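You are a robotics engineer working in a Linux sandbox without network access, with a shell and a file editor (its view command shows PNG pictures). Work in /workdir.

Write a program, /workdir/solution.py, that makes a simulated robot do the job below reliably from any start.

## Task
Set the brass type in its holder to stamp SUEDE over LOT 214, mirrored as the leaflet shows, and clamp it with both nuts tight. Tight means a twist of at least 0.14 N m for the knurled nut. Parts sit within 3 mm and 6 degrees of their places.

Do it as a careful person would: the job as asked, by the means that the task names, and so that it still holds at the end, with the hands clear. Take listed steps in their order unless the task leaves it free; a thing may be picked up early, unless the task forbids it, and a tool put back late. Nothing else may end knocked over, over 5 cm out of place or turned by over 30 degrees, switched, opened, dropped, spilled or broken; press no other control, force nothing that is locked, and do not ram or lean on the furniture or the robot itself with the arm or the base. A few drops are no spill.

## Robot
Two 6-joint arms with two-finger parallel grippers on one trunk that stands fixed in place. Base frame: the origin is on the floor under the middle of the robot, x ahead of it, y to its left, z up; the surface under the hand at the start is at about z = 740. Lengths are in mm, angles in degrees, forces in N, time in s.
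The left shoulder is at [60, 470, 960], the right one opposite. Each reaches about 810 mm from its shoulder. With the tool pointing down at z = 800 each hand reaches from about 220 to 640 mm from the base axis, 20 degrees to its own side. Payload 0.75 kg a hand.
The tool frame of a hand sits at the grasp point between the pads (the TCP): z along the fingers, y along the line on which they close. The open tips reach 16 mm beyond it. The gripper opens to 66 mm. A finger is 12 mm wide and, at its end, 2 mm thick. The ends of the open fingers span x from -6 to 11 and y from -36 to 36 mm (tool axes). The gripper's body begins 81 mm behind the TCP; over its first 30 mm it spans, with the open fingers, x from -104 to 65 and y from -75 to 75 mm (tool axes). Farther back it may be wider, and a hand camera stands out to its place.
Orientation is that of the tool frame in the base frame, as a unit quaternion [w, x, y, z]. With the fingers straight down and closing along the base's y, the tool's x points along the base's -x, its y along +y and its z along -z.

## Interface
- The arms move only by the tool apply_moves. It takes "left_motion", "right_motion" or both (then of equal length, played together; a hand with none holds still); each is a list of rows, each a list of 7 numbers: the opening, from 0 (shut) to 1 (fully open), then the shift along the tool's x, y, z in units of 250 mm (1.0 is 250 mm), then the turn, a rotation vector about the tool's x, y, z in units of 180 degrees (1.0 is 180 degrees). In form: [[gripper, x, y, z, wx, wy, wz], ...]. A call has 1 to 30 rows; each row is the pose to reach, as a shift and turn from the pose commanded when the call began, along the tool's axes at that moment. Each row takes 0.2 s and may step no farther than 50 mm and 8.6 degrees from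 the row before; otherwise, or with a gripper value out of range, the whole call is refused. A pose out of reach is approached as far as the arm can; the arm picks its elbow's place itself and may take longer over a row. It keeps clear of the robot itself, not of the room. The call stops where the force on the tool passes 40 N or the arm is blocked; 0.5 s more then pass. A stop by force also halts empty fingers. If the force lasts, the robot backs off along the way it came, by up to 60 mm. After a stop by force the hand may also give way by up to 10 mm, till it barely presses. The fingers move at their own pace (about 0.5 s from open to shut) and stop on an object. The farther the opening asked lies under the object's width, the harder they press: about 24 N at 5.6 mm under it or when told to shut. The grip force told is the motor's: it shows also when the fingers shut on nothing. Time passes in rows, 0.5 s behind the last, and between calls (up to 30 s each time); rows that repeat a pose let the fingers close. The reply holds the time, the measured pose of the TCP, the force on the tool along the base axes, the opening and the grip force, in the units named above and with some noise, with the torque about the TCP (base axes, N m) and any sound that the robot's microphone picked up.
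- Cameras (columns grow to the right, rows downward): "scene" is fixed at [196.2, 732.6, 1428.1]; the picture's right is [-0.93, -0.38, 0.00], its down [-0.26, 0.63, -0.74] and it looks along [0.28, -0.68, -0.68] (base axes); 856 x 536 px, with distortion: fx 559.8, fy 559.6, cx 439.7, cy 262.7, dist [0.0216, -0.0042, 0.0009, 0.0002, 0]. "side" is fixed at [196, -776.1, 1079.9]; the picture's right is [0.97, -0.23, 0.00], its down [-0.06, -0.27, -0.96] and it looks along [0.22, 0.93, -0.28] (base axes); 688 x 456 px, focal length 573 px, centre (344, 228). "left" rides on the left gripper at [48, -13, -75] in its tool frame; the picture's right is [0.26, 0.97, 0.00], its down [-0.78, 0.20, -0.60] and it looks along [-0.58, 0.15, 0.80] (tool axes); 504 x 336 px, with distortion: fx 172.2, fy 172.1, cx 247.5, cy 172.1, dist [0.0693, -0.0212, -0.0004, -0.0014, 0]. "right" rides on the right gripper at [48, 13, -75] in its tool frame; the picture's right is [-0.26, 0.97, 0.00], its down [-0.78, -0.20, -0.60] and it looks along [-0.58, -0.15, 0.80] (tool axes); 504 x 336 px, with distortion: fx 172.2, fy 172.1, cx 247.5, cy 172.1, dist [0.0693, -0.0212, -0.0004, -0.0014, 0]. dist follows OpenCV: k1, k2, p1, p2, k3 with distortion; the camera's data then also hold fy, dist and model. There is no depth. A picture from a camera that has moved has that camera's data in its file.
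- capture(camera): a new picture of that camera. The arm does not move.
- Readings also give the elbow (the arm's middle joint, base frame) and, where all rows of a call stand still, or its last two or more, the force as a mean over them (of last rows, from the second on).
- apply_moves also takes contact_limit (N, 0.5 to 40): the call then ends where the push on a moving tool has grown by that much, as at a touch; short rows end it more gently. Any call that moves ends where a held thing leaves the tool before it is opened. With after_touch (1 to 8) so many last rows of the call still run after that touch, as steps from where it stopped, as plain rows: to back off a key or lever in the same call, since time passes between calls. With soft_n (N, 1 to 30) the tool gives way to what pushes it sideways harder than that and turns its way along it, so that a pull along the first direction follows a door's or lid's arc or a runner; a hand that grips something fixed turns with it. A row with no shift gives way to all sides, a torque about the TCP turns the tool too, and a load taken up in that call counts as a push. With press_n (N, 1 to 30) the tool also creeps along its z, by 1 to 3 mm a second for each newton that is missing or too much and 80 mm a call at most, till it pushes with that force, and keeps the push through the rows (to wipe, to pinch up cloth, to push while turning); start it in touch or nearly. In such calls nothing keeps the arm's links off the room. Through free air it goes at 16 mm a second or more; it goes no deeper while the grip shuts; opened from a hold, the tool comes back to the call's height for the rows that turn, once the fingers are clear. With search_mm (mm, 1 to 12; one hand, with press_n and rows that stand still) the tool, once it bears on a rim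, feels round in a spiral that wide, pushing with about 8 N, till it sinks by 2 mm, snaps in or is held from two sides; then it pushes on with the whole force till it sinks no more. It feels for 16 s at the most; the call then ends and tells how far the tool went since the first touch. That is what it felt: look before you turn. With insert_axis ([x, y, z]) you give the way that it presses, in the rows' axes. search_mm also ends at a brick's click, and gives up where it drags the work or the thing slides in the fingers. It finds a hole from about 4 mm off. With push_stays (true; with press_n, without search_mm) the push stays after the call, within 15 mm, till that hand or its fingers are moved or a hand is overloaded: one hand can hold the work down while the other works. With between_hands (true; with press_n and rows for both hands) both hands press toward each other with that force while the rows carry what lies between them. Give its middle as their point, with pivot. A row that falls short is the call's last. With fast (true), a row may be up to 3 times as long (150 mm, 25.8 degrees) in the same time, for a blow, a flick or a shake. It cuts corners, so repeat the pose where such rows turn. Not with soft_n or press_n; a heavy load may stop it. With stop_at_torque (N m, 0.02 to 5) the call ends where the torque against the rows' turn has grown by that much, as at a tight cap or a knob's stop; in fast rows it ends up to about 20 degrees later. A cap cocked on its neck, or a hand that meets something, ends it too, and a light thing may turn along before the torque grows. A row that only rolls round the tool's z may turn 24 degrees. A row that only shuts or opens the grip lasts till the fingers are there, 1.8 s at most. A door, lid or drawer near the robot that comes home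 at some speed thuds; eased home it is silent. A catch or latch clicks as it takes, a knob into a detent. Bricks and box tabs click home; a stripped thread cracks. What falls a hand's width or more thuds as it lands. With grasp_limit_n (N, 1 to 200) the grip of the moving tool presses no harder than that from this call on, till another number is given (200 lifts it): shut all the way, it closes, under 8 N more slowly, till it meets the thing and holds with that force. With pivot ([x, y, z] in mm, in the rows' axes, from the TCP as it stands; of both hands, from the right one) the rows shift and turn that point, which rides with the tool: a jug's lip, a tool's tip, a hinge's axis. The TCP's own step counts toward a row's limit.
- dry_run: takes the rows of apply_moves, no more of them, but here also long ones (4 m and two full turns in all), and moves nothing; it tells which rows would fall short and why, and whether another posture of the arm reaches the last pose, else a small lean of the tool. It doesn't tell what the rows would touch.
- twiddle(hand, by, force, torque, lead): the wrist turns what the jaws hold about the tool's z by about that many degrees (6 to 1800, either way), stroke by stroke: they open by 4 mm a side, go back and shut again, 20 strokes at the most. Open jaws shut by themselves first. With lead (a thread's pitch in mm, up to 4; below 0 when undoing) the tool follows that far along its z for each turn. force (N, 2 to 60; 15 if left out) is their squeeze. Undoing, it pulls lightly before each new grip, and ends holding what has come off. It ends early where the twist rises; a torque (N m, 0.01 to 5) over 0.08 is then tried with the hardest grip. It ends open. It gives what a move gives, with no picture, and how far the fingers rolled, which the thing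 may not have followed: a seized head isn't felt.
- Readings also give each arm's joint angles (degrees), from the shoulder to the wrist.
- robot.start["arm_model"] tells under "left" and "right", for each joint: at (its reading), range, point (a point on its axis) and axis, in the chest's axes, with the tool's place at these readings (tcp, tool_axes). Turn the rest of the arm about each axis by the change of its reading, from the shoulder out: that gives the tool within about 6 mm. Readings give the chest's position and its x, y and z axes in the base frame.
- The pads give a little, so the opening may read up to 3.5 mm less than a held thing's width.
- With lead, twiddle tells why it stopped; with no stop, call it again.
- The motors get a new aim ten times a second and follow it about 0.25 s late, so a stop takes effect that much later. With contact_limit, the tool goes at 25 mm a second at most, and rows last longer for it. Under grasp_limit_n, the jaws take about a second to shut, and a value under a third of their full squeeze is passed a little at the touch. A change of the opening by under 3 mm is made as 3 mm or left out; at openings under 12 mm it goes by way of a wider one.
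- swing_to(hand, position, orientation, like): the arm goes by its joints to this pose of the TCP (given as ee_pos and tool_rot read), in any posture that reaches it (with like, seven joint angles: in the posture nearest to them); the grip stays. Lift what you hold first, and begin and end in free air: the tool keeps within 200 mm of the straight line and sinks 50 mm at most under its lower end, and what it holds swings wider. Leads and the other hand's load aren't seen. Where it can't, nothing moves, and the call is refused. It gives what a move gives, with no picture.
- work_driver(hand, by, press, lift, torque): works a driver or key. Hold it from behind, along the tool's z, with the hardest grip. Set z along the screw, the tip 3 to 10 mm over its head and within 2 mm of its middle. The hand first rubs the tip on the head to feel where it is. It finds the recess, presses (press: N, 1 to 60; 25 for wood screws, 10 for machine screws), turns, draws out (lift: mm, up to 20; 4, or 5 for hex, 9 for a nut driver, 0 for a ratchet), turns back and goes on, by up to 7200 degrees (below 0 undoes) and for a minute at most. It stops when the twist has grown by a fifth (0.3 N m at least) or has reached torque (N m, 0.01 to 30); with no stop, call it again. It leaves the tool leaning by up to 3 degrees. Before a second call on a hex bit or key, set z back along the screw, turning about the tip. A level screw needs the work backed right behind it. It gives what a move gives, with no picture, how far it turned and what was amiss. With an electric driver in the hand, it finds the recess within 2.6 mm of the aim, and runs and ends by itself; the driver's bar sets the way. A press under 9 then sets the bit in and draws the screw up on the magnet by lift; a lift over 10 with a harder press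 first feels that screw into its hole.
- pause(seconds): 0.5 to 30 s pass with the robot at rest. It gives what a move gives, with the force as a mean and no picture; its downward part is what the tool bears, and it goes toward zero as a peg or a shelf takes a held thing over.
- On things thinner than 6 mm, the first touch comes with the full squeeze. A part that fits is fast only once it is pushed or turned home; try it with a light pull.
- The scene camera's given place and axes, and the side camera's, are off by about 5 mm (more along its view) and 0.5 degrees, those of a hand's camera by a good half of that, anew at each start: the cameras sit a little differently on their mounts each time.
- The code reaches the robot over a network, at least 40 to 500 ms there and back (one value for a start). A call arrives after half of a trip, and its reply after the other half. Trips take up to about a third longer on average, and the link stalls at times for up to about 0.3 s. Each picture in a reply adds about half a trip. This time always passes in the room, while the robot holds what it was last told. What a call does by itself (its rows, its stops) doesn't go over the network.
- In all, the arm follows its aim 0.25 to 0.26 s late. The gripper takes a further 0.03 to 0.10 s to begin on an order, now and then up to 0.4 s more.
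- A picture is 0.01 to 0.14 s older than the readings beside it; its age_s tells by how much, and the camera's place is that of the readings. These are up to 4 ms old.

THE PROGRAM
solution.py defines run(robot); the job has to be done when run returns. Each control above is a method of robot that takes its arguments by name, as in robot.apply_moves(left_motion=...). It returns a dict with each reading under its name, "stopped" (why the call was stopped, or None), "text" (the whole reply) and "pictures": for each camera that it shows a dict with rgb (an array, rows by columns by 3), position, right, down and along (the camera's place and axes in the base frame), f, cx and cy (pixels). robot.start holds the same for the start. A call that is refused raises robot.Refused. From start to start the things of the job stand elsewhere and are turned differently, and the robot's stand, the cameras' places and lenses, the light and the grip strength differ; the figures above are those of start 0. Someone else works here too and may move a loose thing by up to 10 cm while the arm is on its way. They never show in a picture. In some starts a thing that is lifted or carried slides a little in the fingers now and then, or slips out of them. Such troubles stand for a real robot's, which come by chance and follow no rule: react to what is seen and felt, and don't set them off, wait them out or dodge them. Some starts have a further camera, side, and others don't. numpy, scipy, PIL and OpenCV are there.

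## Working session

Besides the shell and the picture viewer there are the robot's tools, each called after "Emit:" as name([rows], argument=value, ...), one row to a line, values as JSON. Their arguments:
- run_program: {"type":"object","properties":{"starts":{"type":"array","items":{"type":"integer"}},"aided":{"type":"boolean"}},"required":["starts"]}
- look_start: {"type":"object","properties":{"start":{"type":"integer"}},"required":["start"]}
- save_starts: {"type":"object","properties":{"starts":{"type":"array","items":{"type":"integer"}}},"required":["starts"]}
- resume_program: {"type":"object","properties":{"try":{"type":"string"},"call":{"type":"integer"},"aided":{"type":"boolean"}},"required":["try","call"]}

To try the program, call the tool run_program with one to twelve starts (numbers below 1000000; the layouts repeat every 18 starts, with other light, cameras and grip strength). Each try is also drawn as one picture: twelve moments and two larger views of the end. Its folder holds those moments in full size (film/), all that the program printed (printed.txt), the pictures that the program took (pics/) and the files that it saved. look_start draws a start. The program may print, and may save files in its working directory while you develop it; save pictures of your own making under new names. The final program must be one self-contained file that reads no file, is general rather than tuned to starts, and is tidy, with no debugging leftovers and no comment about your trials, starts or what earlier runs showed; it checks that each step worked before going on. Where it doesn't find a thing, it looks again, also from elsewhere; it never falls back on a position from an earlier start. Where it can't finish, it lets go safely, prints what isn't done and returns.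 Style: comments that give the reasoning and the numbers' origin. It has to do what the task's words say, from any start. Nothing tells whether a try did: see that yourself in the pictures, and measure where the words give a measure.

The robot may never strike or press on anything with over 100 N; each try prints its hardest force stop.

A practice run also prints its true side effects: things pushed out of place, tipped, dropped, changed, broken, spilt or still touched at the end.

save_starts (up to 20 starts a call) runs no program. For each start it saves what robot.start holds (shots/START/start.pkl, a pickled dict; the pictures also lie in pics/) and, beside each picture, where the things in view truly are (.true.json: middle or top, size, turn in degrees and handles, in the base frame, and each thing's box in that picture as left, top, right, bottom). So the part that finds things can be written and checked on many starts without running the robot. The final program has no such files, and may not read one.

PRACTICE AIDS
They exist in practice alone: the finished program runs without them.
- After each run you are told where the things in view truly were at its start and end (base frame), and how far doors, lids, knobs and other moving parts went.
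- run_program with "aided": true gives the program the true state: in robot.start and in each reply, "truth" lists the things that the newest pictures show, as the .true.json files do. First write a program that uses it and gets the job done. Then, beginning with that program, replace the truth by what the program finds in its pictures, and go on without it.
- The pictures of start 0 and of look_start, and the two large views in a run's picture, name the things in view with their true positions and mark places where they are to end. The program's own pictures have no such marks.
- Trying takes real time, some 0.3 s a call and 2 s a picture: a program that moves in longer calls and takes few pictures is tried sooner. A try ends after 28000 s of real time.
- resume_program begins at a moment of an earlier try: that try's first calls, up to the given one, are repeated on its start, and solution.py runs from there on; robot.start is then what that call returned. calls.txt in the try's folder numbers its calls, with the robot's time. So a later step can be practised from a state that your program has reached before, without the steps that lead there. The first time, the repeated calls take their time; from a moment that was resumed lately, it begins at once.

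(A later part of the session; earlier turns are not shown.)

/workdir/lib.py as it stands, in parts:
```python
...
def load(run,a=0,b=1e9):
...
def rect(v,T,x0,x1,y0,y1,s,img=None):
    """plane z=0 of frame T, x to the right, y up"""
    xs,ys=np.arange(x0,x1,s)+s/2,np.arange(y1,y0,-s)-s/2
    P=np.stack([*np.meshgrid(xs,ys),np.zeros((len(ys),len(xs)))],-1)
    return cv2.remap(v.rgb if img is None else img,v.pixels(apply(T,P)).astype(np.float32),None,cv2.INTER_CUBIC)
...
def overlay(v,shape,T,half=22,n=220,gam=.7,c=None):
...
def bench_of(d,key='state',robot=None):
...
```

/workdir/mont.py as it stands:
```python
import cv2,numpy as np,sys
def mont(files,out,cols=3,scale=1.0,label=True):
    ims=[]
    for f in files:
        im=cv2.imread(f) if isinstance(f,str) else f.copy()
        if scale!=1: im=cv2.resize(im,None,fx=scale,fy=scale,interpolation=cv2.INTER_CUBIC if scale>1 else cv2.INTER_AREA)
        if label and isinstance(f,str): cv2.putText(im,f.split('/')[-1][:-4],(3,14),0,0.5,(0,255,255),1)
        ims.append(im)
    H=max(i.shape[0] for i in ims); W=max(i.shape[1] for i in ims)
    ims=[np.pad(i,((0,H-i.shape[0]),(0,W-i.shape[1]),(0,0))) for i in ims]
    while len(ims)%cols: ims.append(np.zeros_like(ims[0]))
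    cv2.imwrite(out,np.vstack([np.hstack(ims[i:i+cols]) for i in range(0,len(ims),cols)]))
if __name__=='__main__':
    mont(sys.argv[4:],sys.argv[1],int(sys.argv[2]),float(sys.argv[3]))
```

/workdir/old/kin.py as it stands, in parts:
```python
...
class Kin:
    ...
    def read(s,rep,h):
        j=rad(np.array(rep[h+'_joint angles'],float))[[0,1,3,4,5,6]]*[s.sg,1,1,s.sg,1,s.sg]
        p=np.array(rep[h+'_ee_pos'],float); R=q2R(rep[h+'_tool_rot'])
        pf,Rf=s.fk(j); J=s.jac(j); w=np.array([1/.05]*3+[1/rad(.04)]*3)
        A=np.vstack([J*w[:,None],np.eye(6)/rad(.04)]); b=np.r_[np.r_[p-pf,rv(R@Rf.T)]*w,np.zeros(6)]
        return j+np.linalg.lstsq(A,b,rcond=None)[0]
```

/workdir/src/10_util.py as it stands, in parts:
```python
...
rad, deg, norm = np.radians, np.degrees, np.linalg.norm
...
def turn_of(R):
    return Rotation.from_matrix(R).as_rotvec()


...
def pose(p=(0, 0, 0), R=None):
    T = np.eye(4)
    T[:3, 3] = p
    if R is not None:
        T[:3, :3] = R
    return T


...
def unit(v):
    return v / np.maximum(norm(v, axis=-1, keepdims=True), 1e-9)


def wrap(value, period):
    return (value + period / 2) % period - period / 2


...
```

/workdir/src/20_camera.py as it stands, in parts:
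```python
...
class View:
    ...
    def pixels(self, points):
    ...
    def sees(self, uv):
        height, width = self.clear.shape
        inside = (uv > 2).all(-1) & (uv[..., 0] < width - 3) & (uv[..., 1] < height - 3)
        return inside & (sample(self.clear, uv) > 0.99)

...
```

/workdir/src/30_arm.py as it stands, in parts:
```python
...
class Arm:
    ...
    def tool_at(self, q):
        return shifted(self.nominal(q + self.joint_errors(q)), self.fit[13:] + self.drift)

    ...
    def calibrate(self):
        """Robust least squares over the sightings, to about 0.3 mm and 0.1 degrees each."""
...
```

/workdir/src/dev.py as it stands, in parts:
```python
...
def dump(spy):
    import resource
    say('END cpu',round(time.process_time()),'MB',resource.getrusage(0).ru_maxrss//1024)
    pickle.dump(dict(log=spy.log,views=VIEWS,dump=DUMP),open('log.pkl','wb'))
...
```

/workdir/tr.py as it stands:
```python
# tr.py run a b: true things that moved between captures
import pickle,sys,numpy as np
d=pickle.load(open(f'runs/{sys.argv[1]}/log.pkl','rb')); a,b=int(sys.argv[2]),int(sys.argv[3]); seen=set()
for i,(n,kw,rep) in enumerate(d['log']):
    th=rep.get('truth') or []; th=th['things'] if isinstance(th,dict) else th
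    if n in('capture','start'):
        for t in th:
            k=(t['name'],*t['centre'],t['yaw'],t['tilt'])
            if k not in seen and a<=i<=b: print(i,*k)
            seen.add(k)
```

```bash
cd /workdir && awk -F'[][ ]' '($2>=1790 && $2<=2072)' runs/061_start127/say.txt | grep -v "slide\|slant" | cut -c1-160 | head -60; python3 tr.py 061_start127 1780 2600 | grep -v "nut" | tail -30
```

```text
[1790 3927s]   spot spacer [ 512.74 -314.78] None
[1790 3927s] TROUBLE no spacer was found
[1790 3927s] FAILED setting the type no spacer was found
[1792 3930s] STEP laying on the bar
[1802 3955s]   bar [-106.35 -157.     -5.89 -181.26  -11.1    -5.14] 0.53 true[ 0.12 10.62  0.19] yaw 0 tilt 1/0
[1804 3958s]   confirm bar [-0.2  -0.16  0.01] 0.46 True true[-0.08 10.46  0.19] yaw 0 tilt 1/0
[1807 3965s]   grasp bar left lean 13 width 21.15528060038614 gap 20.8 final True [0.57 0.1  0.37]
[1808 3965s]   load bar [-0.    0.03 -0.11] [ 0.39 -0.06 -0.02] 0.5 gap 20.8 true[ 0.   10.2  -0.34] yaw 0 tilt 1/0
[1811 3973s]   load bar [-0.    0.15 -0.29] [ 0.23  0.46 -0.03] 0.49 gap 20.8 true[-0.01 10.21  0.57] yaw 0 tilt 1/2
[1811 3973s]   holder [-0.41 -1.  ] 0.04 0.32 [True]
[1813 3975s]   load bar [-0.   -0.11 -0.38] [0.44 0.18 0.13] 0.52 gap 20.8 true[ 0.04 10.38  0.76] yaw 0 tilt 0/2
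[1813 3975s]   holder [0.25 0.59] -0.21 0.35 [True]
[1814 3980s]   drop from [-0.01  0.03 21.51]
[1824 3998s]   bar [ 81.99  -0.84  16.08 -81.86  -2.85  22.62] 0.31 true[-1.71  9.45  0.17] yaw -1 tilt 2/17
[1824 3998s]   holder [-0.34 -0.97] -0.7 0.25 [True, True, True, True]
[1827 4008s]   confirm bar [2.52 0.42 0.  ] 0.42 True true[0.82 9.87 0.17] yaw 0 tilt 2/17
[1830 4014s]   grasp bar left lean 2 width 20.6 gap 0.0 final True [0.21 0.47 0.74]
[1830 4014s] TROUBLE the bar is not where it was expected
[1848 4053s]   bar [ 78.92  -1.66  20.45 -82.66 -26.32   7.01] 0.58 true[ 0.26 10.06 -0.44] yaw 1 tilt 22/23
[1850 4060s]   confirm bar [-0.02 -0.36  0.02] 0.57 True true[ 0.24  9.7  -0.42] yaw 1 tilt 21/23
[1855 4071s]   grasp bar left lean 21 width 20.6 gap 20.5 final False [0.38 0.27 0.47]
[1862 4085s]   confirm bar [ 0.24 -0.69  0.01] 0.56 True true[-0.74  9.87  0.51] yaw -0 tilt 0/0
[1864 4087s]   confirm bar [ 0.05 -0.84  0.01] 0.58 True true[-0.68  9.72  0.52] yaw -0 tilt 0/0
[1867 4094s]   grasp bar left lean 7 width 20.6 gap 20.5 final True [0.49 0.12 0.9 ]
[1868 4094s]   load bar [0.   0.19 0.06] [ 0.1   0.53 -0.17] 0.55 gap 20.5 true[-0.55 10.23  0.87] yaw -0 tilt 1/0
[1872 4106s]   load bar [-0.   -0.3  -0.45] [ 0.04  0.15 -0.16] 0.6 gap 20.5 true[0.23 9.79 1.15] yaw 0 tilt 0/0
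[1872 4106s]   holder [-0.4  -0.97] 0.78 0.27 [True]
[1874 4108s]   load bar [-0.    0.01 -0.38] [-0.19  0.23 -0.15] 0.61 gap 20.5 true[ 0.29 10.1   1.49] yaw 0 tilt 0/1
[1874 4108s]   holder [-0.06 -0.08] 0.29 0.26 [True]
[1879 4131s]   drop from [ 0.25  0.08 22.11]
[1889 4148s]   bar [ 82.26  -0.08  19.86 -81.73   1.06  20.29] 0.58 true[-0.52 10.31 -0.12] yaw -0 tilt 0/0
[1889 4148s]   holder [0.03 0.18] 0.03 0.21 [True, True, True, True]
[1889 4148s] TROUBLE the holder is not where it was expected
[1950 4258s]   bar [ 81.17  -0.81   2.81 -82.82   1.05   2.55] 0.22 true[-0.26  6.9   7.44] yaw -1 tilt 2/0
[1950 4258s] TROUBLE the bar is not where it was expected
[1966 4290s]   bar [ 78.68  13.06  20.22 -85.32  12.86  20.35] 0.53 true[-0.5  10.01  0.05] yaw 0 tilt 1/0
[1969 4298s]   confirm bar [ 0.46 -0.19  0.  ] 0.47 False true[-0.04  9.82  0.05] yaw 0 tilt 1/0
[1969 4298s] TROUBLE the bar is not where it was expected
[1985 4329s]   bar [ 78.33  13.2   20.82 -85.67  13.02  20.01] 0.55 true[-0.23  9.75  0.18] yaw 0 tilt 1/0
[1987 4333s]   confirm bar [0.8  0.28 0.  ] 0.5 False true[ 0.57 10.03  0.18] yaw 0 tilt 1/0
[1987 4333s] TROUBLE the bar is not where it was expected
[2004 4364s]   bar [ 78.88  13.01  20.51 -85.12  12.82  20.86] 0.6 true[-0.67 10.12  0.45] yaw 0 tilt 0/0
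[2006 4367s]   confirm bar [0.82 0.1  0.  ] 0.49 False true[ 0.15 10.22  0.45] yaw 0 tilt 0/0
[2006 4367s] TROUBLE the bar is not where it was expected
[2022 4397s]   bar [ 78.86  13.02  21.26 -85.14  12.87  21.06] 0.53 true[-0.66 10.09  0.92] yaw 0 tilt 1/0
[2025 4408s]   confirm bar [ 1.21 -0.01  0.  ] 0.51 False true[ 0.55 10.07  0.93] yaw 0 tilt 1/0
[2025 4408s] TROUBLE the bar is not where it was expected
[2042 4438s]   bar [ 78.69  12.79  19.91 -85.31  12.76  20.28] 0.58 true[-0.44 10.18 -0.14] yaw 0 tilt 2/0
[2044 4441s]   confirm bar [-0.26 -0.18  0.  ] 0.52 True true[-0.7  10.01 -0.14] yaw -0 tilt 2/0
[2048 4450s]   grasp bar left lean 2 width 20.6 gap 20.5 final True [0.37 1.41 0.47]
[2049 4450s]   load bar [0.   0.21 0.01] [-0.45 -0.48  0.05] 0.54 gap 20.5 true[ 0.42 10.23 -0.69] yaw -0 tilt 2/0
[2052 4454s]   load bar [-0.   -0.35 -0.52] [ 0.29  0.47 -0.24] 0.59 gap 20.5 true[0.16 9.99 0.48] yaw 0 tilt 1/2
[2052 4454s]   holder [ 0.35 -0.48] 0.07 0.81 [True]
[2054 4456s]   load bar [-0.    0.01 -0.59] [ 0.14  0.32 -0.05] 0.62 gap 20.5 true[-0.05 10.51  1.07] yaw 0 tilt 0/1
[2054 4456s]   holder [-0.01  0.02] 0.02 0.8 [True]
[2058 4475s]   drop from [-0.19  0.25 22.01]
[2068 4492s]   bar [ 81.87  -0.6    2.5  -82.13  -0.58   2.58] 0.62 true[-0.31 10.35 -0.65] yaw 0 tilt 1/0
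[2068 4492s]   holder [-0.17  0.13] -0.1 0.6 [True, False, True, True]
[2068 4492s] STEP tightening the first nut
[2071 4504s]   confirm nut [ 1.03 -0.48  0.  ] 0.17 False true[ -0.28 -14.66  -5.5 ] yaw 86 tilt 0/90
1808 clamp bar 576.0 160.0 759.0 -84.0 0
1811 clamp bar 412.0 134.0 800.0 159.0 2
1813 clamp bar 410.0 132.0 789.0 159.0 2
1818 clamp bar 414.0 135.0 783.0 161.0 17
1836 brass type 385.0 132.0 769.0 159.0 0
1836 brass type 410.0 166.0 770.0 159.0 6
1836 clamp bar 418.0 144.0 778.0 167.0 23
1862 brass type 444.0 110.0 769.0 161.0 0
1862 brass type 410.0 164.0 769.0 159.0 0
1862 clamp bar 442.0 387.0 752.0 -90.0 0
1872 clamp bar 412.0 132.0 795.0 -22.0 0
1874 clamp bar 410.0 130.0 787.0 -21.0 1
1883 clamp bar 411.0 130.0 784.0 -21.0 0
2049 brass type 405.0 126.0 769.0 159.0 0
2049 clamp bar 410.0 128.0 785.0 -21.0 0
2052 clamp bar 412.0 143.0 796.0 -21.0 2
2054 clamp bar 413.0 142.0 787.0 -21.0 1
2062 clamp bar 413.0 143.0 767.0 -21.0 0
2299 brass type 444.0 109.0 769.0 160.0 0
2299 brass type 394.0 171.0 769.0 159.0 0
2299 brass type 410.0 164.0 769.0 160.0 0
2533 type holder 413.0 145.0 759.0 159.0 0
2596 brass type 378.0 176.0 769.0 159.0 0
```

```bash
cd /workdir && cat > m90.py <<'E'
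exec(open('/workdir/lib.py').read())
d,V=load('061_start127',150,800); off=d['dump']['off']; c=np.array([530,-255,750.])+off
vs=[v for v in V if v.sees(v.pixels([c]))[0] and norm(v.eye-c)<260 and v.call>=157]
print(len(vs),[v.call for v in vs]); vs=vs[:8]
ims=[overlay(v,None,pose(c),30,180,1) for v in vs]
for k in('steel','grey'):
    for v in vs:
        dd=unit(c-v.eye); r=unit(np.cross(dd,Z)); u=np.cross(r,dd)
        ims.append(cv2.cvtColor(rect(v,pose(c,np.array([r,u,-dd]).T),-30,30,-30,30,1/3,v.classes[k]),cv2.COLOR_GRAY2BGR))
mont(ims,'o.png',len(vs))
E
python3 m90.py
```

```text
34 [157, 166, 171, 347, 544, 550, 552, 554, 556, 562, 564, 569, 571, 573, 577, 581, 583, 587, 589, 592, 594, 604, 606, 608, 610, 634, 753, 755, 765, 769, 773, 784, 786, 790]
```

View /workdir/o.png

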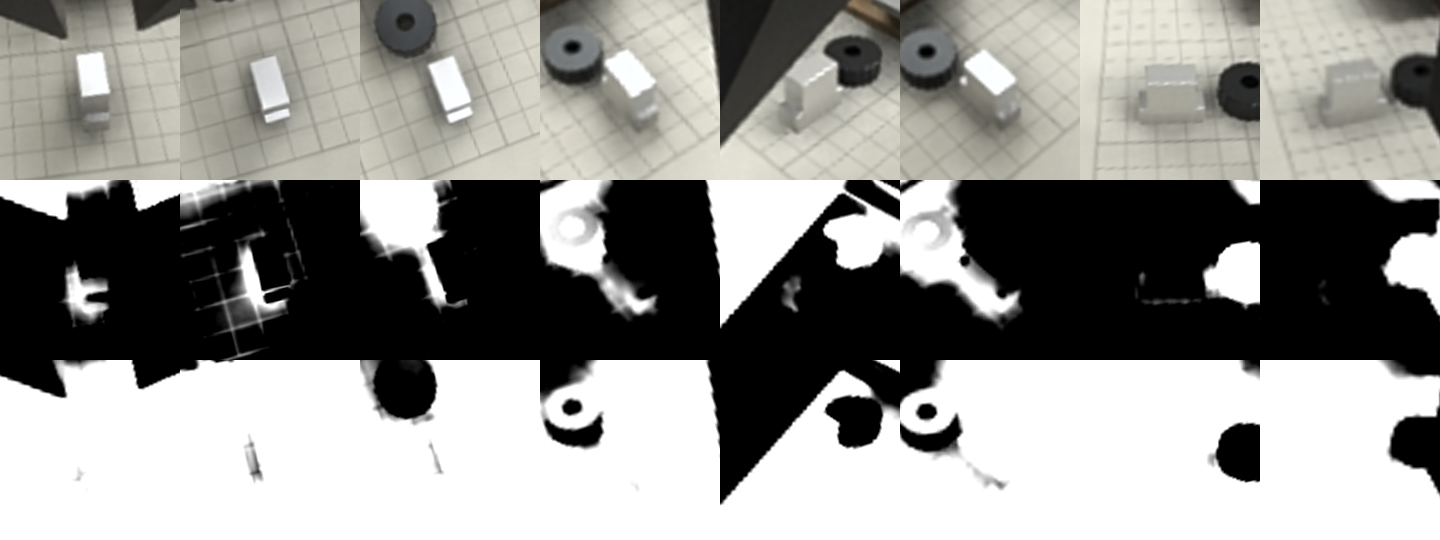

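```bash
cd /workdir; cat > m91.py <<'E'
exec(open('/workdir/lib.py').read())
def misses(run,key='setting the type'):
    d=pickle.load(open(f'runs/{run}/log.pkl','rb'))
    if key not in d['dump']: return []
    b=bench_of(d,key); A={a.name:a for a in b.arms}; out=[]
    for m in d['views']:
        if m['located'] is None or m['call']<44: out.append((m['call'],m['arm'],None,None,None)); continue
        a=A[m['arm']]; C=a.tool_at(m['q'])@a.camera
        out.append((m['call'],m['arm'],wrap((m['located']-C)[:3,3],50),deg(turn_of(m['located'][:3,:3]@C[:3,:3].T)),C[:3,3]))
    return out
if __name__=='__main__':
    last={}
    for c,arm,p,r,e in misses('061_start127'):
        if p is None: continue
        if norm(p-last.get(arm,0*Z))>2.5: print(c,arm,p,r,e)
        last[arm]=p
    print()
    for f in sorted(glob.glob('runs/05[0-9]*/log.pkl')+glob.glob('runs/061*/log.pkl')):
        M=[m for m in misses(f[5:-8]) if m[2] is not None]
        if M:
            n=np.array([norm(m[2]) for m in M]); r=np.array([norm(m[3]) for m in M])
            print(f[5:-8],len(M),np.percentile(n,[50,95,100]).round(1),np.percentile(r,[50,95,100]).round(1),(n>3).sum(),end=' | ')
E
python3 m91.py
```

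```text
402 left [ 1.62 -1.21  2.74] [ 0.58 -0.11 -0.26] [442.79 626.3  887.05]
406 left [-0.38  0.43  1.04] [-0.09 -0.3   0.02] [444.15 542.51 859.65]
423 left [-0.14 -0.07  0.31] [-0.16 -0.04 -0.01] [491.34 601.5  913.93]
558 right [0.98 0.87 1.52] [-0.26 -0.15  0.1 ] [ 468.04 -268.93  886.31]
642 right [-0.3   0.65 -0.38] [-0.18 -0.12 -0.08] [ 291.33 -171.46  883.2 ]
657 left [-1.18 -1.16  0.47] [ 0.54 -0.38  0.15] [538.44 216.93 888.93]
765 right [ 0.84  0.1  -0.71] [ 0.33 -0.11 -0.07] [ 325.37 -313.88  885.11]
993 left [ 0.38  2.98 -0.76] [ 2.72  0.02 -0.  ] [582.58 461.34 879.84]
995 left [0.24 9.8  0.74] [-0.1  -0.02  0.03] [563.58 430.08 889.17]
1070 right [1.39 1.14 2.54] [-0.41  0.26  0.11] [ 522.92 -288.43  887.49]
1092 right [ 1.43 -0.01  2.89] [-0.35  0.46 -0.04] [ 516.81 -369.08  869.23]
1112 right [0.52 0.28 0.08] [-0.05 -0.15 -0.09] [ 264.27 -237.8   866.57]
1133 left [-0.08 10.3  -0.64] [ 0.07 -0.04 -0.04] [462.36 123.61 853.63]
1506 left [-0.96  9.85 -2.62] [ 0.22 -0.3  -0.03] [ 293.44 -187.27  900.43]
1517 left [-0.06  9.97 -0.23] [ 0.12 -0.    0.05] [271.19 187.06 885.18]
1751 left [ 1.59 10.49  3.17] [-0.08  0.91 -0.04] [260.72 507.67 882.37]
1795 left [-0.12 10.47 -0.25] [-0.04  0.03 -0.05] [484.38 171.04 861.88]
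1840 left [ 0.26 10.47 -1.13] [ 0.17  0.1  -0.02] [363.11  20.33 957.47]
1981 left [-0.35  7.4   1.22] [0.74 0.06 0.28] [306.89 242.57 908.72]
1983 left [ 0.01 10.25 -0.64] [-0.   -0.01  0.01] [413.19 146.78 899.  ]
2419 right [-0.82  0.52  0.27] [-0.1  -0.55 -0.12] [ 269.72 -261.27  881.7 ]
2459 left [ 0.35  9.98 -1.6 ] [ 0.26  0.02 -0.  ] [362.24 -77.29 893.47]

050_start11 137 [1.3 3.2 4. ] [0.3 0.5 0.9] 10 | 050_start12 164 [0.5 1.1 1.2] [0.1 0.2 0.5] 0 | 050_start13 131 [0.5 1.4 2.1] [0.2 0.4 0.5] 0 | 050_start9 117 [0.7 1.2 2.1] [0.2 0.4 0.8] 0 | 051_start11 139 [1.6 2.8 4.1] [0.2 0.5 0.8] 5 | 051_start14 134 [0.6 1.3 2.1] [0.1 0.3 0.6] 0 | 051_start15 130 [1.  2.9 3.3] [0.3 0.6 0.8] 6 | 051_start16 119 [0.5 0.9 3.3] [0.2 0.4 0.5] 1 | 051_start35 220 [0.4 0.8 2.4] [0.1 0.3 1.2] 0 | 052_start3 133 [0.5 1.2 1.6] [0.1 0.2 0.5] 0 | 052_start37 157 [0.7 1.5 2.8] [0.2 0.3 0.6] 0 | 052_start38 173 [0.4 1.8 2.5] [0.2 0.4 1.5] 0 | 052_start41 142 [1.  1.8 2.4] [0.2 0.7 1.2] 0 | 052_start6 499 [ 1.1  3.2 10.9] [0.2 0.6 2.6] 29 | 054_start23 146 [0.9 1.6 2.7] [0.1 0.4 0.5] 0 | 054_start36 179 [0.6 1.4 4. ] [0.2 0.4 0.9] 1 | 054_start39 213 [0.5 0.8 1.5] [0.1 0.2 0.4] 0 | 054_start42 304 [1.4 3.1 5.4] [0.3 0.6 0.9] 20 | 054_start53 251 [0.5 0.8 2.9] [0.1 0.3 0.8] 0 | 055_start55 333 [0.7 1.4 2.5] [0.2 0.4 0.6] 0 | 055_start56 201 [0.4 2.1 2.7] [0.1 0.3 0.6] 0 | 055_start62 125 [0.4 1.2 1.5] [0.1 0.2 0.4] 0 | 055_start64 405 [0.3 0.8 1.9] [0.1 0.3 0.6] 0 | 055_start67 188 [0.4 1.1 1.7] [0.1 0.3 0.8] 0 | 058_start58 132 [0.3 0.8 1.8] [0.2 0.3 0.5] 0 | 058_start61 130 [0.6 1.3 1.7] [0.1 0.3 0.4] 0 | 058_start63 116 [0.8 1.5 2.8] [0.2 0.3 0.6] 0 | 058_start65 137 [1.7 3.1 3.8] [0.3 0.4 0.6] 8 | 058_start66 164 [0.4 0.9 1.1] [0.1 0.3 0.4] 0 | 058_start82 142 [0.3 1.  1.2] [0.1 0.4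 0.7] 0 | 059_start57 225 [0.6 1.2 2.1] [0.1 0.3 0.5] 0 | 059_start60 175 [1.1 2.9 5.4] [0.2 0.6 0.9] 9 | 059_start68 181 [0.5 1.4 2.1] [0.1 0.4 0.6] 0 | 059_start69 185 [1.  2.4 3.4] [0.3 0.5 0.7] 2 | 059_start70 148 [0.5 0.9 1.6] [0.2 0.3 0.6] 0 | 059_start71 222 [0.4 0.9 3. ] [0.1 0.2 1.1] 1 | 061_start126 290 [0.7 1.5 3.7] [0.2 0.4 1.3] 1 | 061_start127 761 [ 2.6 10.6 11.9] [0.1 0.4 2.7] 378 | 061_start140 324 [0.5 1.4 4.9] [0.1 0.4 1.7] 4 | 
```

```bash
cd /workdir && cat > m92.py <<'E'
# replay of the calibration: prediction errors with the running fit, no drift
exec(open('/workdir/lib.py').read())
rows=[]
for f in sorted(glob.glob('runs/05[0-9]*/log.pkl')+glob.glob('runs/061*/log.pkl')):
    d=pickle.load(open(f,'rb')); key='setting the type'
    if key not in d['dump'] or 'finding' in key or not any(m['call']<10 for m in d['views']) or 'arm_model' not in d['log'][0][2]: continue
    s=d['dump'][key]; b=bench_of(d,key); A={a.name:a for a in b.arms}
    for m in d['views']:
        if m['located'] is None or m['call']<=s['call'] or ('127' in f and m['call']>995): continue
        a=A[m['arm']]; a.drift=0*Z; C=a.tool_at(m['q'])@a.camera
        p=wrap((m['located']-C)[:3,3],50); r=deg(turn_of(m['located'][:3,:3]@C[:3,:3].T))
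        rows.append((f[5:-8],m['call'],m['arm'],p,r,C[:3,3]))
        a.sightings.append((m['q'],m['located']))
        while len(a.sightings)>40:
            qs=np.array([q for q,_ in a.sightings]); del a.sightings[(norm(qs[:,None]-qs,axis=-1)+99*np.tri(len(qs))).min(1).argmin()]
        a.calibrate()
pickle.dump(rows,open('rows92.pkl','wb'))
P=np.array([abs(r[3][:2]).max() for r in rows]); R=np.array([norm(r[4]) for r in rows]); Zs=np.array([abs(r[3][2]) for r in rows])
print(len(rows)); q=[50,90,99,99.9,100]
for v in(P,Zs,R): print(np.percentile(v,q).round(2))
for r in rows:
    if abs(r[3]).max()>2.8 or norm(r[4])>1: print(*r)
E
time python3 m92.py
```

```text
6687
[ 0.28  0.64  1.32  4.11 10.3 ]
[0.32 1.12 2.44 3.79 6.09]
[0.13 0.32 0.6  1.16 2.78]
050_start11 183 left [-0.85  0.5  -2.81] [0.07 0.23 0.09] [600.48 478.47 872.49]
051_start11 391 left [ 0.97 -0.39  3.14] [-0.23  0.05  0.21] [344.57 -52.49 888.15]
051_start16 384 right [ 0.43  3.01 -1.19] [-0.04  0.48  0.2 ] [524.8  -45.47 859.1 ]
051_start35 321 left [ 0.17 -2.19  0.96] [1.01 0.64 0.25] [548.19 359.37 834.93]
052_start41 591 right [-0.21 -0.47 -0.26] [-0.28 -0.14 -0.97] [518.21 -86.   869.07]
052_start41 697 left [-0.73 -0.66 -0.18] [-0.08 -0.01 -1.14] [509.84  33.47 883.31]
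052_start6 170 left [ 0.11 -0.45  3.81] [-0.52 -0.05  0.  ] [260.28 -17.21 877.44]
052_start6 174 left [-0.62 -1.25  3.57] [-0.49  0.   -0.07] [263.89 -15.97 830.  ]
052_start6 337 left [ 0.02  0.29 -2.84] [0.41 0.37 0.06] [649.73 278.79 898.29]
052_start6 365 left [-1.06 -2.24  6.09] [-0.47  0.57 -0.06] [335.8  -77.11 827.73]
052_start6 370 left [-0.62 -1.94  5.19] [-0.63  0.36  0.  ] [315.61 -65.49 812.78]
052_start6 374 left [-0.15 -0.79  4.84] [-0.62  0.18  0.03] [325.47 -97.29 869.69]
052_start6 403 left [-0.39 -1.24  2.8 ] [-0.53  0.   -0.03] [361.95  36.2  836.91]
052_start6 436 left [ 0.56 -0.24  2.84] [-0.54  0.21  0.02] [374.85 -12.16 883.45]
052_start6 440 left [-0.28 -1.    2.88] [-0.51  0.15 -0.04] [377.08 -12.7  838.54]
052_start6 647 left [ 0.01 -0.78  2.8 ] [-0.31  0.25 -0.03] [367.04 -41.76 843.72]
052_start6 684 right [ 0.57 -2.05  0.76] [0.86 0.49 0.22] [ 365.87 -119.4   867.51]
052_start6 1048 left [-0.2  -1.12  4.  ] [-0.52  0.07 -0.11] [230.75 -16.8  865.17]
052_start6 1065 left [-0.22 -0.89  2.99] [-0.51  0.18 -0.12] [244.8   20.29 855.72]
052_start6 1160 left [ 0.35 -0.34  2.8 ] [-0.65  0.09 -0.06] [387.33  66.63 898.92]
052_start6 1172 left [ 0.38 -0.74  2.99] [-0.47  0.19 -0.07] [415.83 -15.45 872.44]
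052_start6 1320 left [-3.18 -0.    0.15] [ 0.36 -0.47 -0.03] [318.71 441.47 884.5 ]
052_start6 1404 left [ 0.44 -1.07  3.11] [-0.46  0.17 -0.02] [282.2   31.22 880.06]
052_start6 1631 right [-4.25 -4.59 -3.17] [ 1.43  2.04 -0.49] [ 585.45 -270.84  900.41]
052_start6 1633 right [-9.62  0.34 -1.12] [-0.07  0.31  0.1 ] [ 527.71 -411.52  911.22]
052_start6 1645 right [-10.3    1.08  -0.36] [-0.39  0.13 -0.09] [ 460.78 -353.69  869.32]
052_start6 1647 right [-9.72 -0.02 -1.08] [0.02 0.12 0.02] [ 523.38 -228.85  868.6 ]
052_start6 1650 right [-9.77 -0.19 -1.72] [-0.04  0.19 -0.04] [ 590.64 -293.28  894.62]
052_start6 1652 right [-9.67 -0.12 -2.07] [0.05 0.21 0.07] [ 559.14 -381.83  918.49]
054_start42 232 left [-0.24 -0.4   3.69] [-0.55 -0.05 -0.01] [260.44 -17.21 881.35]
054_start42 236 left [-0.6  -1.26  4.09] [-0.56  0.05 -0.07] [265.85 -17.49 832.46]
054_start42 420 left [ 0.34 -0.52  2.89] [-0.39 -0.04  0.02] [279.4   12.32 885.28]
054_start42 424 left [-0.03 -1.1   3.3 ] [-0.43  0.1  -0.05] [280.24  11.95 841.73]
054_start42 456 left [ 0.13 -0.34  3.35] [-0.41  0.06 -0.01] [297.67 -31.02 885.58]
054_start42 460 left [-0.08 -1.03  3.53] [-0.34  0.18 -0.04] [298.68 -31.72 839.43]
054_start42 545 left [-0.26 -0.34  3.78] [-0.56 -0.11  0.05] [258.26 -40.5  884.97]
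058_start65 198 left [ 0.48 -0.04  2.95] [-0.37  0.07  0.01] [340.96 -54.37 893.74]
058_start65 343 left [-0.57 -1.26  2.94] [-0.13 -0.38  0.27] [240.74 -92.91 874.44]
058_start65 349 left [-0.62 -1.28  2.91] [-0.22 -0.45  0.19] [250.05 -92.98 825.65]
059_start60 142 left [ 0.03 -0.52  3.53] [-0.51 -0.08  0.  ] [263.56 -14.95 875.52]
059_start60 146 left [-0.58 -1.17  3.21] [-0.48 -0.01 -0.08] [267.25 -15.66 828.41]
059_start60 500 left [-0.53 -0.25 -3.51] [ 0.36  0.52 -0.01] [622.31 209.57 896.93]
061_start126 784 right [0.3  2.23 0.68] [-1.23  0.19  0.13] [ 477.28 -343.77  836.22]
061_start127 402 left [ 1.63 -1.19  2.86] [ 0.55 -0.14 -0.26] [442.78 626.27 886.92]
061_start127 413 left [ 1.69  1.2  -0.79] [-0.91  0.31 -0.37] [335.69 568.79 834.48]
061_start127 993 left [ 0.2   2.8  -0.65] [2.78 0.05 0.04] [582.76 461.53 879.73]
061_start127 995 left [0.1  9.69 0.86] [-0.05  0.    0.06] [563.72 430.19 889.05]
061_start140 309 right [-1.39 -1.99 -4.28] [ 0.3  -1.17  0.2 ] [ 554.4  -372.13  873.94]
061_start140 954 right [-0.19 -2.63 -0.43] [ 0.98 -0.25  0.05] [ 440.72 -351.21  869.97]
061_start140 958 right [-1.65 -3.89 -1.47] [ 1.36 -1.01  0.27] [ 238.47 -354.78  874.44]
061_start140 1101 right [ 2.04  2.53 -3.47] [-0.74  1.14  0.42] [ 403.1  -436.16  883.57]
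real	0m49.795s
user	0m49.917s
sys	0m0.108s
```

```bash
cd /workdir && cat src/30_arm.py
```

```text
# ---------------------------------------------------------------- the arm

# From arm_model: upper arm (300 mm long, cranked by 59.55), forearm, wrist to TCP.
UPPER, CRANK, FOREARM, HAND = 305.85, np.arctan2(59.55, 300), 300.0, 199.8
# Joints: heading, shoulder, elbow, forearm roll, wrist pitch, wrist roll. These limits stay
# inside the real ones, and off the stretched elbow and the straight wrist.
LOWEST, HIGHEST = rad([-150, -40, 29, -100, 14, -168]), rad([150, 67.5, 165, 100, 120, 168])
OPEN = 66.0
TRUNK_X = 180.0     # by dry_run, the robot keeps its hands ahead of x = 171 at the most
# Small turns, the smallest first.
TWISTS = np.array([turn(v) for v in sorted(rad(list(itertools.product(np.arange(-3, 4) * 0.6, repeat=3))), key=norm)])


def joint_frames(shoulder, q):
    """Tool pose, and each joint's axis and a point on it."""
    heading = turn(Z * q[0])
    elbow = shoulder + heading @ [np.sin(q[1] + CRANK), 0, np.cos(q[1] + CRANK)] * UPPER
    fore = heading @ turn(Y * (q[1] + q[2] - np.pi / 2))
    wrist = elbow + fore[:, 0] * FOREARM
    hand = fore @ turn(X * q[3]) @ turn(Y * q[4])
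    R = (hand @ turn(X * q[5]))[:, ::-1] * [-1, 1, 1]
    axes = np.array([Z, heading[:, 1], heading[:, 1], fore[:, 0], hand[:, 1], hand[:, 0]])
    points = np.array([shoulder, shoulder, elbow, wrist, wrist, wrist])
    return pose(wrist + hand[:, 0] * HAND, R), axes, points


def solve_joints(shoulder, T):
    """Elbow-up joint angles for tool poses (..., 4, 4); NaN where out of reach."""
    R = T[..., :3, :3]
    wrist = T[..., :3, 3] - R[..., 2] * HAND - shoulder
    out, span = norm(wrist[..., :2], axis=-1), norm(wrist, axis=-1)
    cosine = (UPPER ** 2 + span ** 2 - FOREARM ** 2) / (2 * UPPER * span)
    upper = np.arctan2(out, wrist[..., 2]) - np.arccos(np.where(cosine < 1, cosine, np.nan))
    fore = np.arctan2(out - UPPER * np.sin(upper), wrist[..., 2] - UPPER * np.cos(upper))
    heading = np.arctan2(wrist[..., 1], wrist[..., 0])
    c, s = np.cos(heading), np.sin(heading)
    ahead = np.stack([c * np.sin(fore), s * np.sin(fore), np.cos(fore)], -1)
    side = np.stack([-s, c, 0 * c], -1)
    M = np.stack([ahead, side, np.cross(ahead, side)], -2) @ R
    return np.stack([heading, upper - CRANK, fore - upper + CRANK,
                     np.arctan2(M[..., 1, 2], -M[..., 2, 2]), np.arccos(M[..., 0, 2].clip(-1, 1)),
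                     np.arctan2(M[..., 0, 1], -M[..., 0, 0])], -1)


def weight_torques(q):
    """Rough gravity torque on each joint (N m), for links of 0.8, 0.7 and 0.9 kg."""
    q1, q2, q3, q4 = (q[..., j] for j in range(1, 5))
    level, steep = np.sin(q1 + q2), -np.cos(q1 + q2)
    hand = 0.79 * (level * np.cos(q4) - steep * np.cos(q3) * np.sin(q4))
    elbow = 3.68 * level + hand
    return np.stack([0 * q1, 6.0 * np.sin(q1 + CRANK) + elbow, elbow,
                     -0.79 * level * np.sin(q3) * np.sin(q4),
                     0.79 * (level * np.cos(q3) * np.cos(q4) - steep * np.sin(q4)), 0 * q1], -1)


class Arm:
    """One arm with its camera. Poses are true ones, in the frame of the mat's grid.

    The readings differ from the truth by joint offsets, wrist sag, the camera's seat and the
    grid's phase; all are fitted to the camera poses that the grid gives.
    """

    # Unknowns and their expected sizes: 6 joint offsets, wrist sag (per N m), the camera's
    # turn and shift on its seat, the shoulder's shift against the grid.
    SPREAD = np.r_[rad([0.7, 0.5, 0.5, 3, 3, 3, 0.1, 0.3, 0.3, 0.3]), 3.5, 3.5, 3.5, 30, 30, 1.5]
    TYPICAL = np.r_[np.zeros(6), rad(-0.2), np.zeros(9)]

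    def __init__(self, robot, name):
        self.robot, self.name = robot, name
        self.side = 1.0 if name == "left" else -1.0
        start = robot.start
        model, chest = start["arm_model"][name], np.array(start["chest position"], float)
        self.shoulder = np.round(chest) + model["point"][1]
        self.gains = white_balance(start["pictures"][name]["rgb"])
        # The camera's nominal seat, as the robot's description gives it.
        right, along = [0.2561 * self.side, 0.9667, 0], [-0.5768, 0.153 * self.side, 0.8024]
        self.seat = pose([48.1, -12.8 * self.side, -74.2],
                         nearest_rotation(np.array([right, np.cross(along, right), along]).T))
        self.fit, self.sightings = self.TYPICAL.copy(), []
        self.drift = np.zeros(3)        # what the last close picture left unexplained
        self.bias = np.zeros((2, 6))    # learnt corrections of the friction band's two edges
        self.trim = np.zeros(3)         # a further shift of the aim, learnt at one place
        self.opening = OPEN
        self.take(start)
        self.command = self.nominal(self.q - self.band(self.q).mean(0))

    # ---- kinematics and calibration

    def nominal(self, q):
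        return joint_frames(self.shoulder, q)[0]

    def joint_errors(self, q):
        return self.fit[:6] + self.fit[6] * weight_torques(q) * [0, 0, 0, 1, 1, 0]

    def tool_at(self, q):
        return shifted(self.nominal(q + self.joint_errors(q)), self.fit[13:] + self.drift)

    @property
    def tool(self):
        return self.tool_at(self.q)

    @property
    def camera(self):
        """The camera's true pose in the tool frame."""
        return pose(self.seat[:3, 3] + self.fit[10:13], turn(self.fit[7:10]) @ self.seat[:3, :3])

    def joints_for(self, T):
        q = solve_joints(self.shoulder + self.fit[13:] + self.drift, T)
        return q - self.joint_errors(q)

    def slack(self, T):
        """Degrees left to the nearest joint limit at tool poses T; negative if out of reach.

        The trunk is a limit too; 3 mm from it count as a degree.
        """
        q = self.joints_for(T)
        ahead = (T[..., 0, :3] @ PALM_CORNERS.T).min(-1) + T[..., 0, 3] - self.fit[13] - TRUNK_X
        return np.nan_to_num(np.minimum(deg(np.minimum(q - LOWEST, HIGHEST - q).min(-1)), ahead / 3), nan=-99)

    def calibrate(self):
        """Robust least squares over the sightings, to about 0.3 mm and 0.1 degrees each."""
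        self.drift = np.zeros(3)
        precision = np.r_[np.full(3, 1 / 0.3), np.full(3, 1 / rad(0.1))]
        for scale in (1e3, 10, 4, 3) if len(self.sightings) < 12 else (3,):
            H, g = np.diag(self.SPREAD ** -2), (self.TYPICAL - self.fit) / self.SPREAD ** 2
            for q, seen in self.sightings:
                T, axes, points = joint_frames(self.shoulder + self.fit[13:], q + self.joint_errors(q))
                C, J = T @ self.camera, np.zeros((6, 16))
                J[:, :6] = np.c_[np.cross(axes, C[:3, 3] - points), axes].T
                J[:, 6] = J[:, 3:5] @ weight_torques(q)[3:5]
                J[3:, 7:10] = J[:3, 10:13] = T[:3, :3]
                J[:3, 13:] = np.eye(3)
                miss = np.r_[wrap(seen[:3, 3] - C[:3, 3], 50), turn_of(seen[:3, :3] @ C[:3, :3].T)]
                J, miss = J * precision[:, None], miss * precision
                w = 1 / (1 + miss @ miss / 6 / scale ** 2)
                H, g = H + w * J.T @ J, g + w * J.T @ miss
            self.fit = self.fit + np.linalg.solve(H, g)

    def look(self):
        """Takes a picture, locates it on the grid if it can, and learns from that."""
        view = View(self.robot.capture(camera=self.name)["pictures"][self.name], self.gains)
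        self.q = solve_joints(self.shoulder, view.T @ inv(self.seat))
        view.q, view.arm = self.q, self
        view.T = self.tool @ self.camera
        view = view.without(finger_solids(self.tool, self.gap))
        rough = len(self.sightings) < 6
        view.located = locate_on_grid(view, rough)
        if view.located is not None:
            self.sightings.append((self.q, view.located))
            while len(self.sightings) > 40:     # the fit needs varied postures: thin out the most alike
                qs = np.array([q for q, _ in self.sightings])
                del self.sightings[(norm(qs[:, None] - qs, axis=-1) + 99 * np.tri(len(qs))).min(1).argmin()]
            self.calibrate()
        self.place(view)
        self.drift = self.drift + (view.T @ inv(self.camera) - self.tool)[:3, 3]
        return view

    def place(self, view):
        """Gives the view its best known pose."""
        view.T = self.tool_at(view.q) @ self.camera
        if view.located is not None:
            view.T = pose(view.eye + wrap(view.located[:3, 3] - view.eye, 50), view.located[:3, :3])

    # ---- readings

    def take(self, reply):
        """Joint angles come in steps of 0.1 degrees; the finer TCP reading sharpens them."""
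        self.reply = reply
        self.gap = reply[self.name + "_finger_gap"]
        q = rad(np.delete(reply[self.name + "_joint angles"], 2)) * np.where(
            [1, 0, 0, 1, 0, 1], -self.side, 1)
        T, axes, points = joint_frames(self.shoulder, q)
        w, x, y, z = reply[self.name + "_tool_rot"]
        miss = np.r_[reply[self.name + "_ee_pos"] - T[:3, 3],
                     turn_of(Rotation.from_quat([x, y, z, w]).as_matrix() @ T[:3, :3].T)]
        precision = np.r_[np.full(3, rad(0.04) / 0.05), np.ones(3)]
        J = np.c_[np.cross(axes, T[:3, 3] - points), axes].T * precision[:, None]
        self.q = q + np.linalg.solve(J.T @ J + np.eye(6), J.T @ (miss * precision))

    # ---- motion

    def band(self, q):
        """Where each joint rests against its aim after rising and after falling.

        Friction and sag both grow with the load; the figures (degrees, and degrees per N m)
        are a line fit to the readings after free moves.
        """
        load = weight_torques(q)
        return self.bias + rad([[-0.17, -0.51, -0.57, -0.11, -0.17, -0.2]
                                + load * [0, 0.11, 0.18, 0.65, 0.4, 0],
                                [0.15, 0.51, 0.36, 0.14, 0.2, 0.14]
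                                + load * [0, 0.28, 0.11, 0.65, 0.4, 0]])

    def aim_for(self, q, way):
        """The command that brings the joints to q, `way` being +1, -1 or 0 (at ease) for each."""
        low, high = self.band(q)
        return shifted(self.nominal(q - (low + high) / 2 + way * (high - low) / 2), self.trim)

    def send(self, commands, opening=None, hold=0, turning=8.2, touching=False, **options):
        """Plays commanded poses as rows, splitting those that step too far.

        Friction alone reads as up to 35 N in a stretched arm. So where a touch is expected, a stop on
        force, on torque or at a joint's end is no fault; the caller judges by where the tool has got to.
        """
        if opening is not None:
            self.opening = float(np.clip(opening, 0, OPEN))
        rows, last = [], self.command
        for T in commands:
            parts = int(max(norm(T[:3, 3] - last[:3, 3]) / 48, angle(T, last) / turning)) + 1
            rows += [between(last, T, (k + 1) / parts) for k in range(parts)]
            last = T
        rows += [last] * hold
        for first in range(0, len(rows), 30):
            steps = [inv(self.command) @ T for T in rows[first:first + 30]]
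            motion = np.round([[self.opening / OPEN, *T[:3, 3] / 250, *turn_of(T[:3, :3]) / np.pi]
                               for T in steps], 4)
            self.take(self.robot.apply_moves(**{self.name + "_motion": motion.tolist()}, **options))
            self.command = self.command @ pose(motion[-1, 1:4] * 250, turn(motion[-1, 4:] * np.pi))
            stopped = self.reply["stopped"]
            if stopped or "out of reach" in self.reply["text"]:
                # The robot has changed the command to the pose that holds the arm where it is.
                # After a stop, that lies about three quarters of the sag over the reading.
                self.command = between(self.nominal(self.q), self.aim_for(self.q, 0), 0.75 if stopped else 1)
                if touching and (not stopped or "force" in stopped or "torque" in stopped):
                    say('  force stop', stopped)  # DEV
                    return
                raise Trouble(f"the {self.name} arm was stopped: {stopped or 'out of reach'}")

    def follow(self, path, opening=None, ease=True, learning=0.35, **options):
        """Goes through joint positions, one a row, leading each joint by its friction.

        With `ease` the aim ends in the middle of the friction band, where nothing creeps, but
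        that last step jolts a stretched arm by millimetres. The band is corrected by a share
        (`learning`) of the miss; 0 suits moves into contact.
        """
        if learning:
            self.trim = np.zeros(3)
        path = np.vstack([self.q, path])
        if np.isnan(path).any():
            raise Trouble("a straight move leaves the arm's reach")
        ways = np.clip(np.diff(path, axis=0) / rad(0.04), -1, 1)
        commands = [self.aim_for(q, way) for q, way in zip(path, [ways[0], *ways])]
        if ease:
            commands += [commands[-1], commands[-1], self.aim_for(path[-1], 0)]
        self.send(commands, opening, touching=not learning, **options)
        miss = self.q - path[-1]
        if learning and abs(miss).max() > rad(3):       # free moves end within a degree
            raise Trouble(f"the {self.name} arm did not get where it was sent")
        last_run = (np.diff(path, axis=0)[::-1] * np.cumprod(ways[::-1] * ways[-1] > 0, axis=0)).sum(0)
        way = ways[-1] * (abs(last_run) > rad(0.25))
        self.bias += learning * miss.clip(-rad(1), rad(1)) * abs(way) * np.where([way > 0, way < 0], 1, 0.55)

    def swing_path(self, start, end):
        """A straight line in joint space, at up to 35 mm and 7 degrees a row."""
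        way = norm((self.tool_at(start) - self.tool_at(end))[:3, 3])
        rows = int(max(way / 35, deg(abs(end - start)).max() / 7)) + 1
        return start + np.outer(np.r_[np.arange(1, rows) / rows, 1 - 0.2 / rows, 1], end - start)

    def line_path(self, start, end, step):
        """A straight line between tool poses, at `step` mm a row; NaN where out of reach."""
        rows = int(max(norm((end - start)[:3, 3]) / step, angle(start, end) / 5)) + 1
        return self.joints_for(np.array([between(start, end, (k + 1) / rows) for k in range(rows)]))

    def swing(self, q, opening=None, **options):
        self.follow(self.swing_path(self.q, q), opening, **options)

    def line(self, T, opening=None, step=12.0, **options):
        self.follow(self.line_path(self.tool, T, step), opening, **options)

    def nudge(self, T, step=2.0):
        """A short, slow line that may end in contact."""
        self.line(T, step=step, ease=False, learning=0)

    def approach(self, T, back, learning=0, **options):
        """Comes to T in a straight line from T shifted by `back`, with every joint moving.

        A joint that stands still is anywhere in its friction band, but one that moves is at the
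        band's edge. So the tool also turns by a degree or two about the TCP on its way.
        """
        starts = np.tile(shifted(T, back), (len(TWISTS), 1, 1))
        starts[:, :3, :3] = TWISTS @ T[:3, :3]
        runs = deg(self.joints_for(T) - self.joints_for(starts))
        start = starts[np.argmax(np.nan_to_num(abs(runs) / [0.4, 0.5, 0.8, 0.8, 0.8, 0.8]).min(1).clip(0, 1))]
        shares = np.r_[0, np.linspace(0, 1, 5 + int(norm(back) / 10))]
        self.follow(np.vstack([self.line_path(self.tool, start, 12),
                               self.joints_for(np.array([between(start, T, s) for s in shares]))]),
                    ease=False, learning=learning, **options)

    def settle(self, T, back, sideways, height, against=0 * Z, **options):
        """Repeats a short approach, which scatters by about 0.7 mm, until the TCP is close to T's.

        The aim is trimmed by the mean miss. A miss along `against` is meant, and doesn't count.
        """
        for tries in range(14):
            self.approach(T, back, **options)
            miss = (self.tool - T)[:3, 3]
            miss -= against * (miss @ against)
            allowance = 1 + 0.2 * max(tries - 3, 0)
            if norm(miss[:2]) < sideways * allowance and abs(miss[2]) < height * allowance:
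                return
            if norm(miss) > 9:
                break
            self.trim = (self.trim - miss / (tries + 1.7)).clip(-5, 5)
        raise Trouble(f"the {self.name} arm does not get to its place")

    def grip(self, opening):
        for _ in range(3):              # a stop on force halts the fingers too
            self.send([], opening, hold=4, touching=True)
            if not self.reply["stopped"]:
                return
        raise Trouble(f"the {self.name} hand is jammed")

    def spin(self, degrees, **options):
        """Rolls the wrist alone, so that the tool's axis stays where it is. Returns how far."""
        start, parts = self.q[5], int(abs(degrees) / 160) + 1
        for _ in range(parts):
            self.send([self.command @ pose(R=about(Z, degrees / parts))], turning=22, **options)
            if self.reply["stopped"]:
                return deg(self.q[5] - start)
        return degrees

    @property
    def twist(self):
        """The torque (N m) against a forward spin. It is the roll motor's alone, so only that
        joint's friction is in it: 0.03 on average, scattering by 0.045 from move to move."""
        return -np.dot(self.reply[self.name + "_moment"], self.nominal(self.q)[:3, 2])

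    def resync(self):
        """In free air: an absolute move, after which the commanded pose is known again."""
        self.trim = np.zeros(3)
        T = self.aim_for(self.q, 0)
        x, y, z, w = Rotation.from_matrix(T[:3, :3]).as_quat().tolist()
        self.take(self.robot.swing_to(hand=self.name, position=T[:3, 3].tolist(),
                                      orientation=[w, x, y, z],
                                      like=self.reply[self.name + "_joint angles"]))
        self.command = T
```

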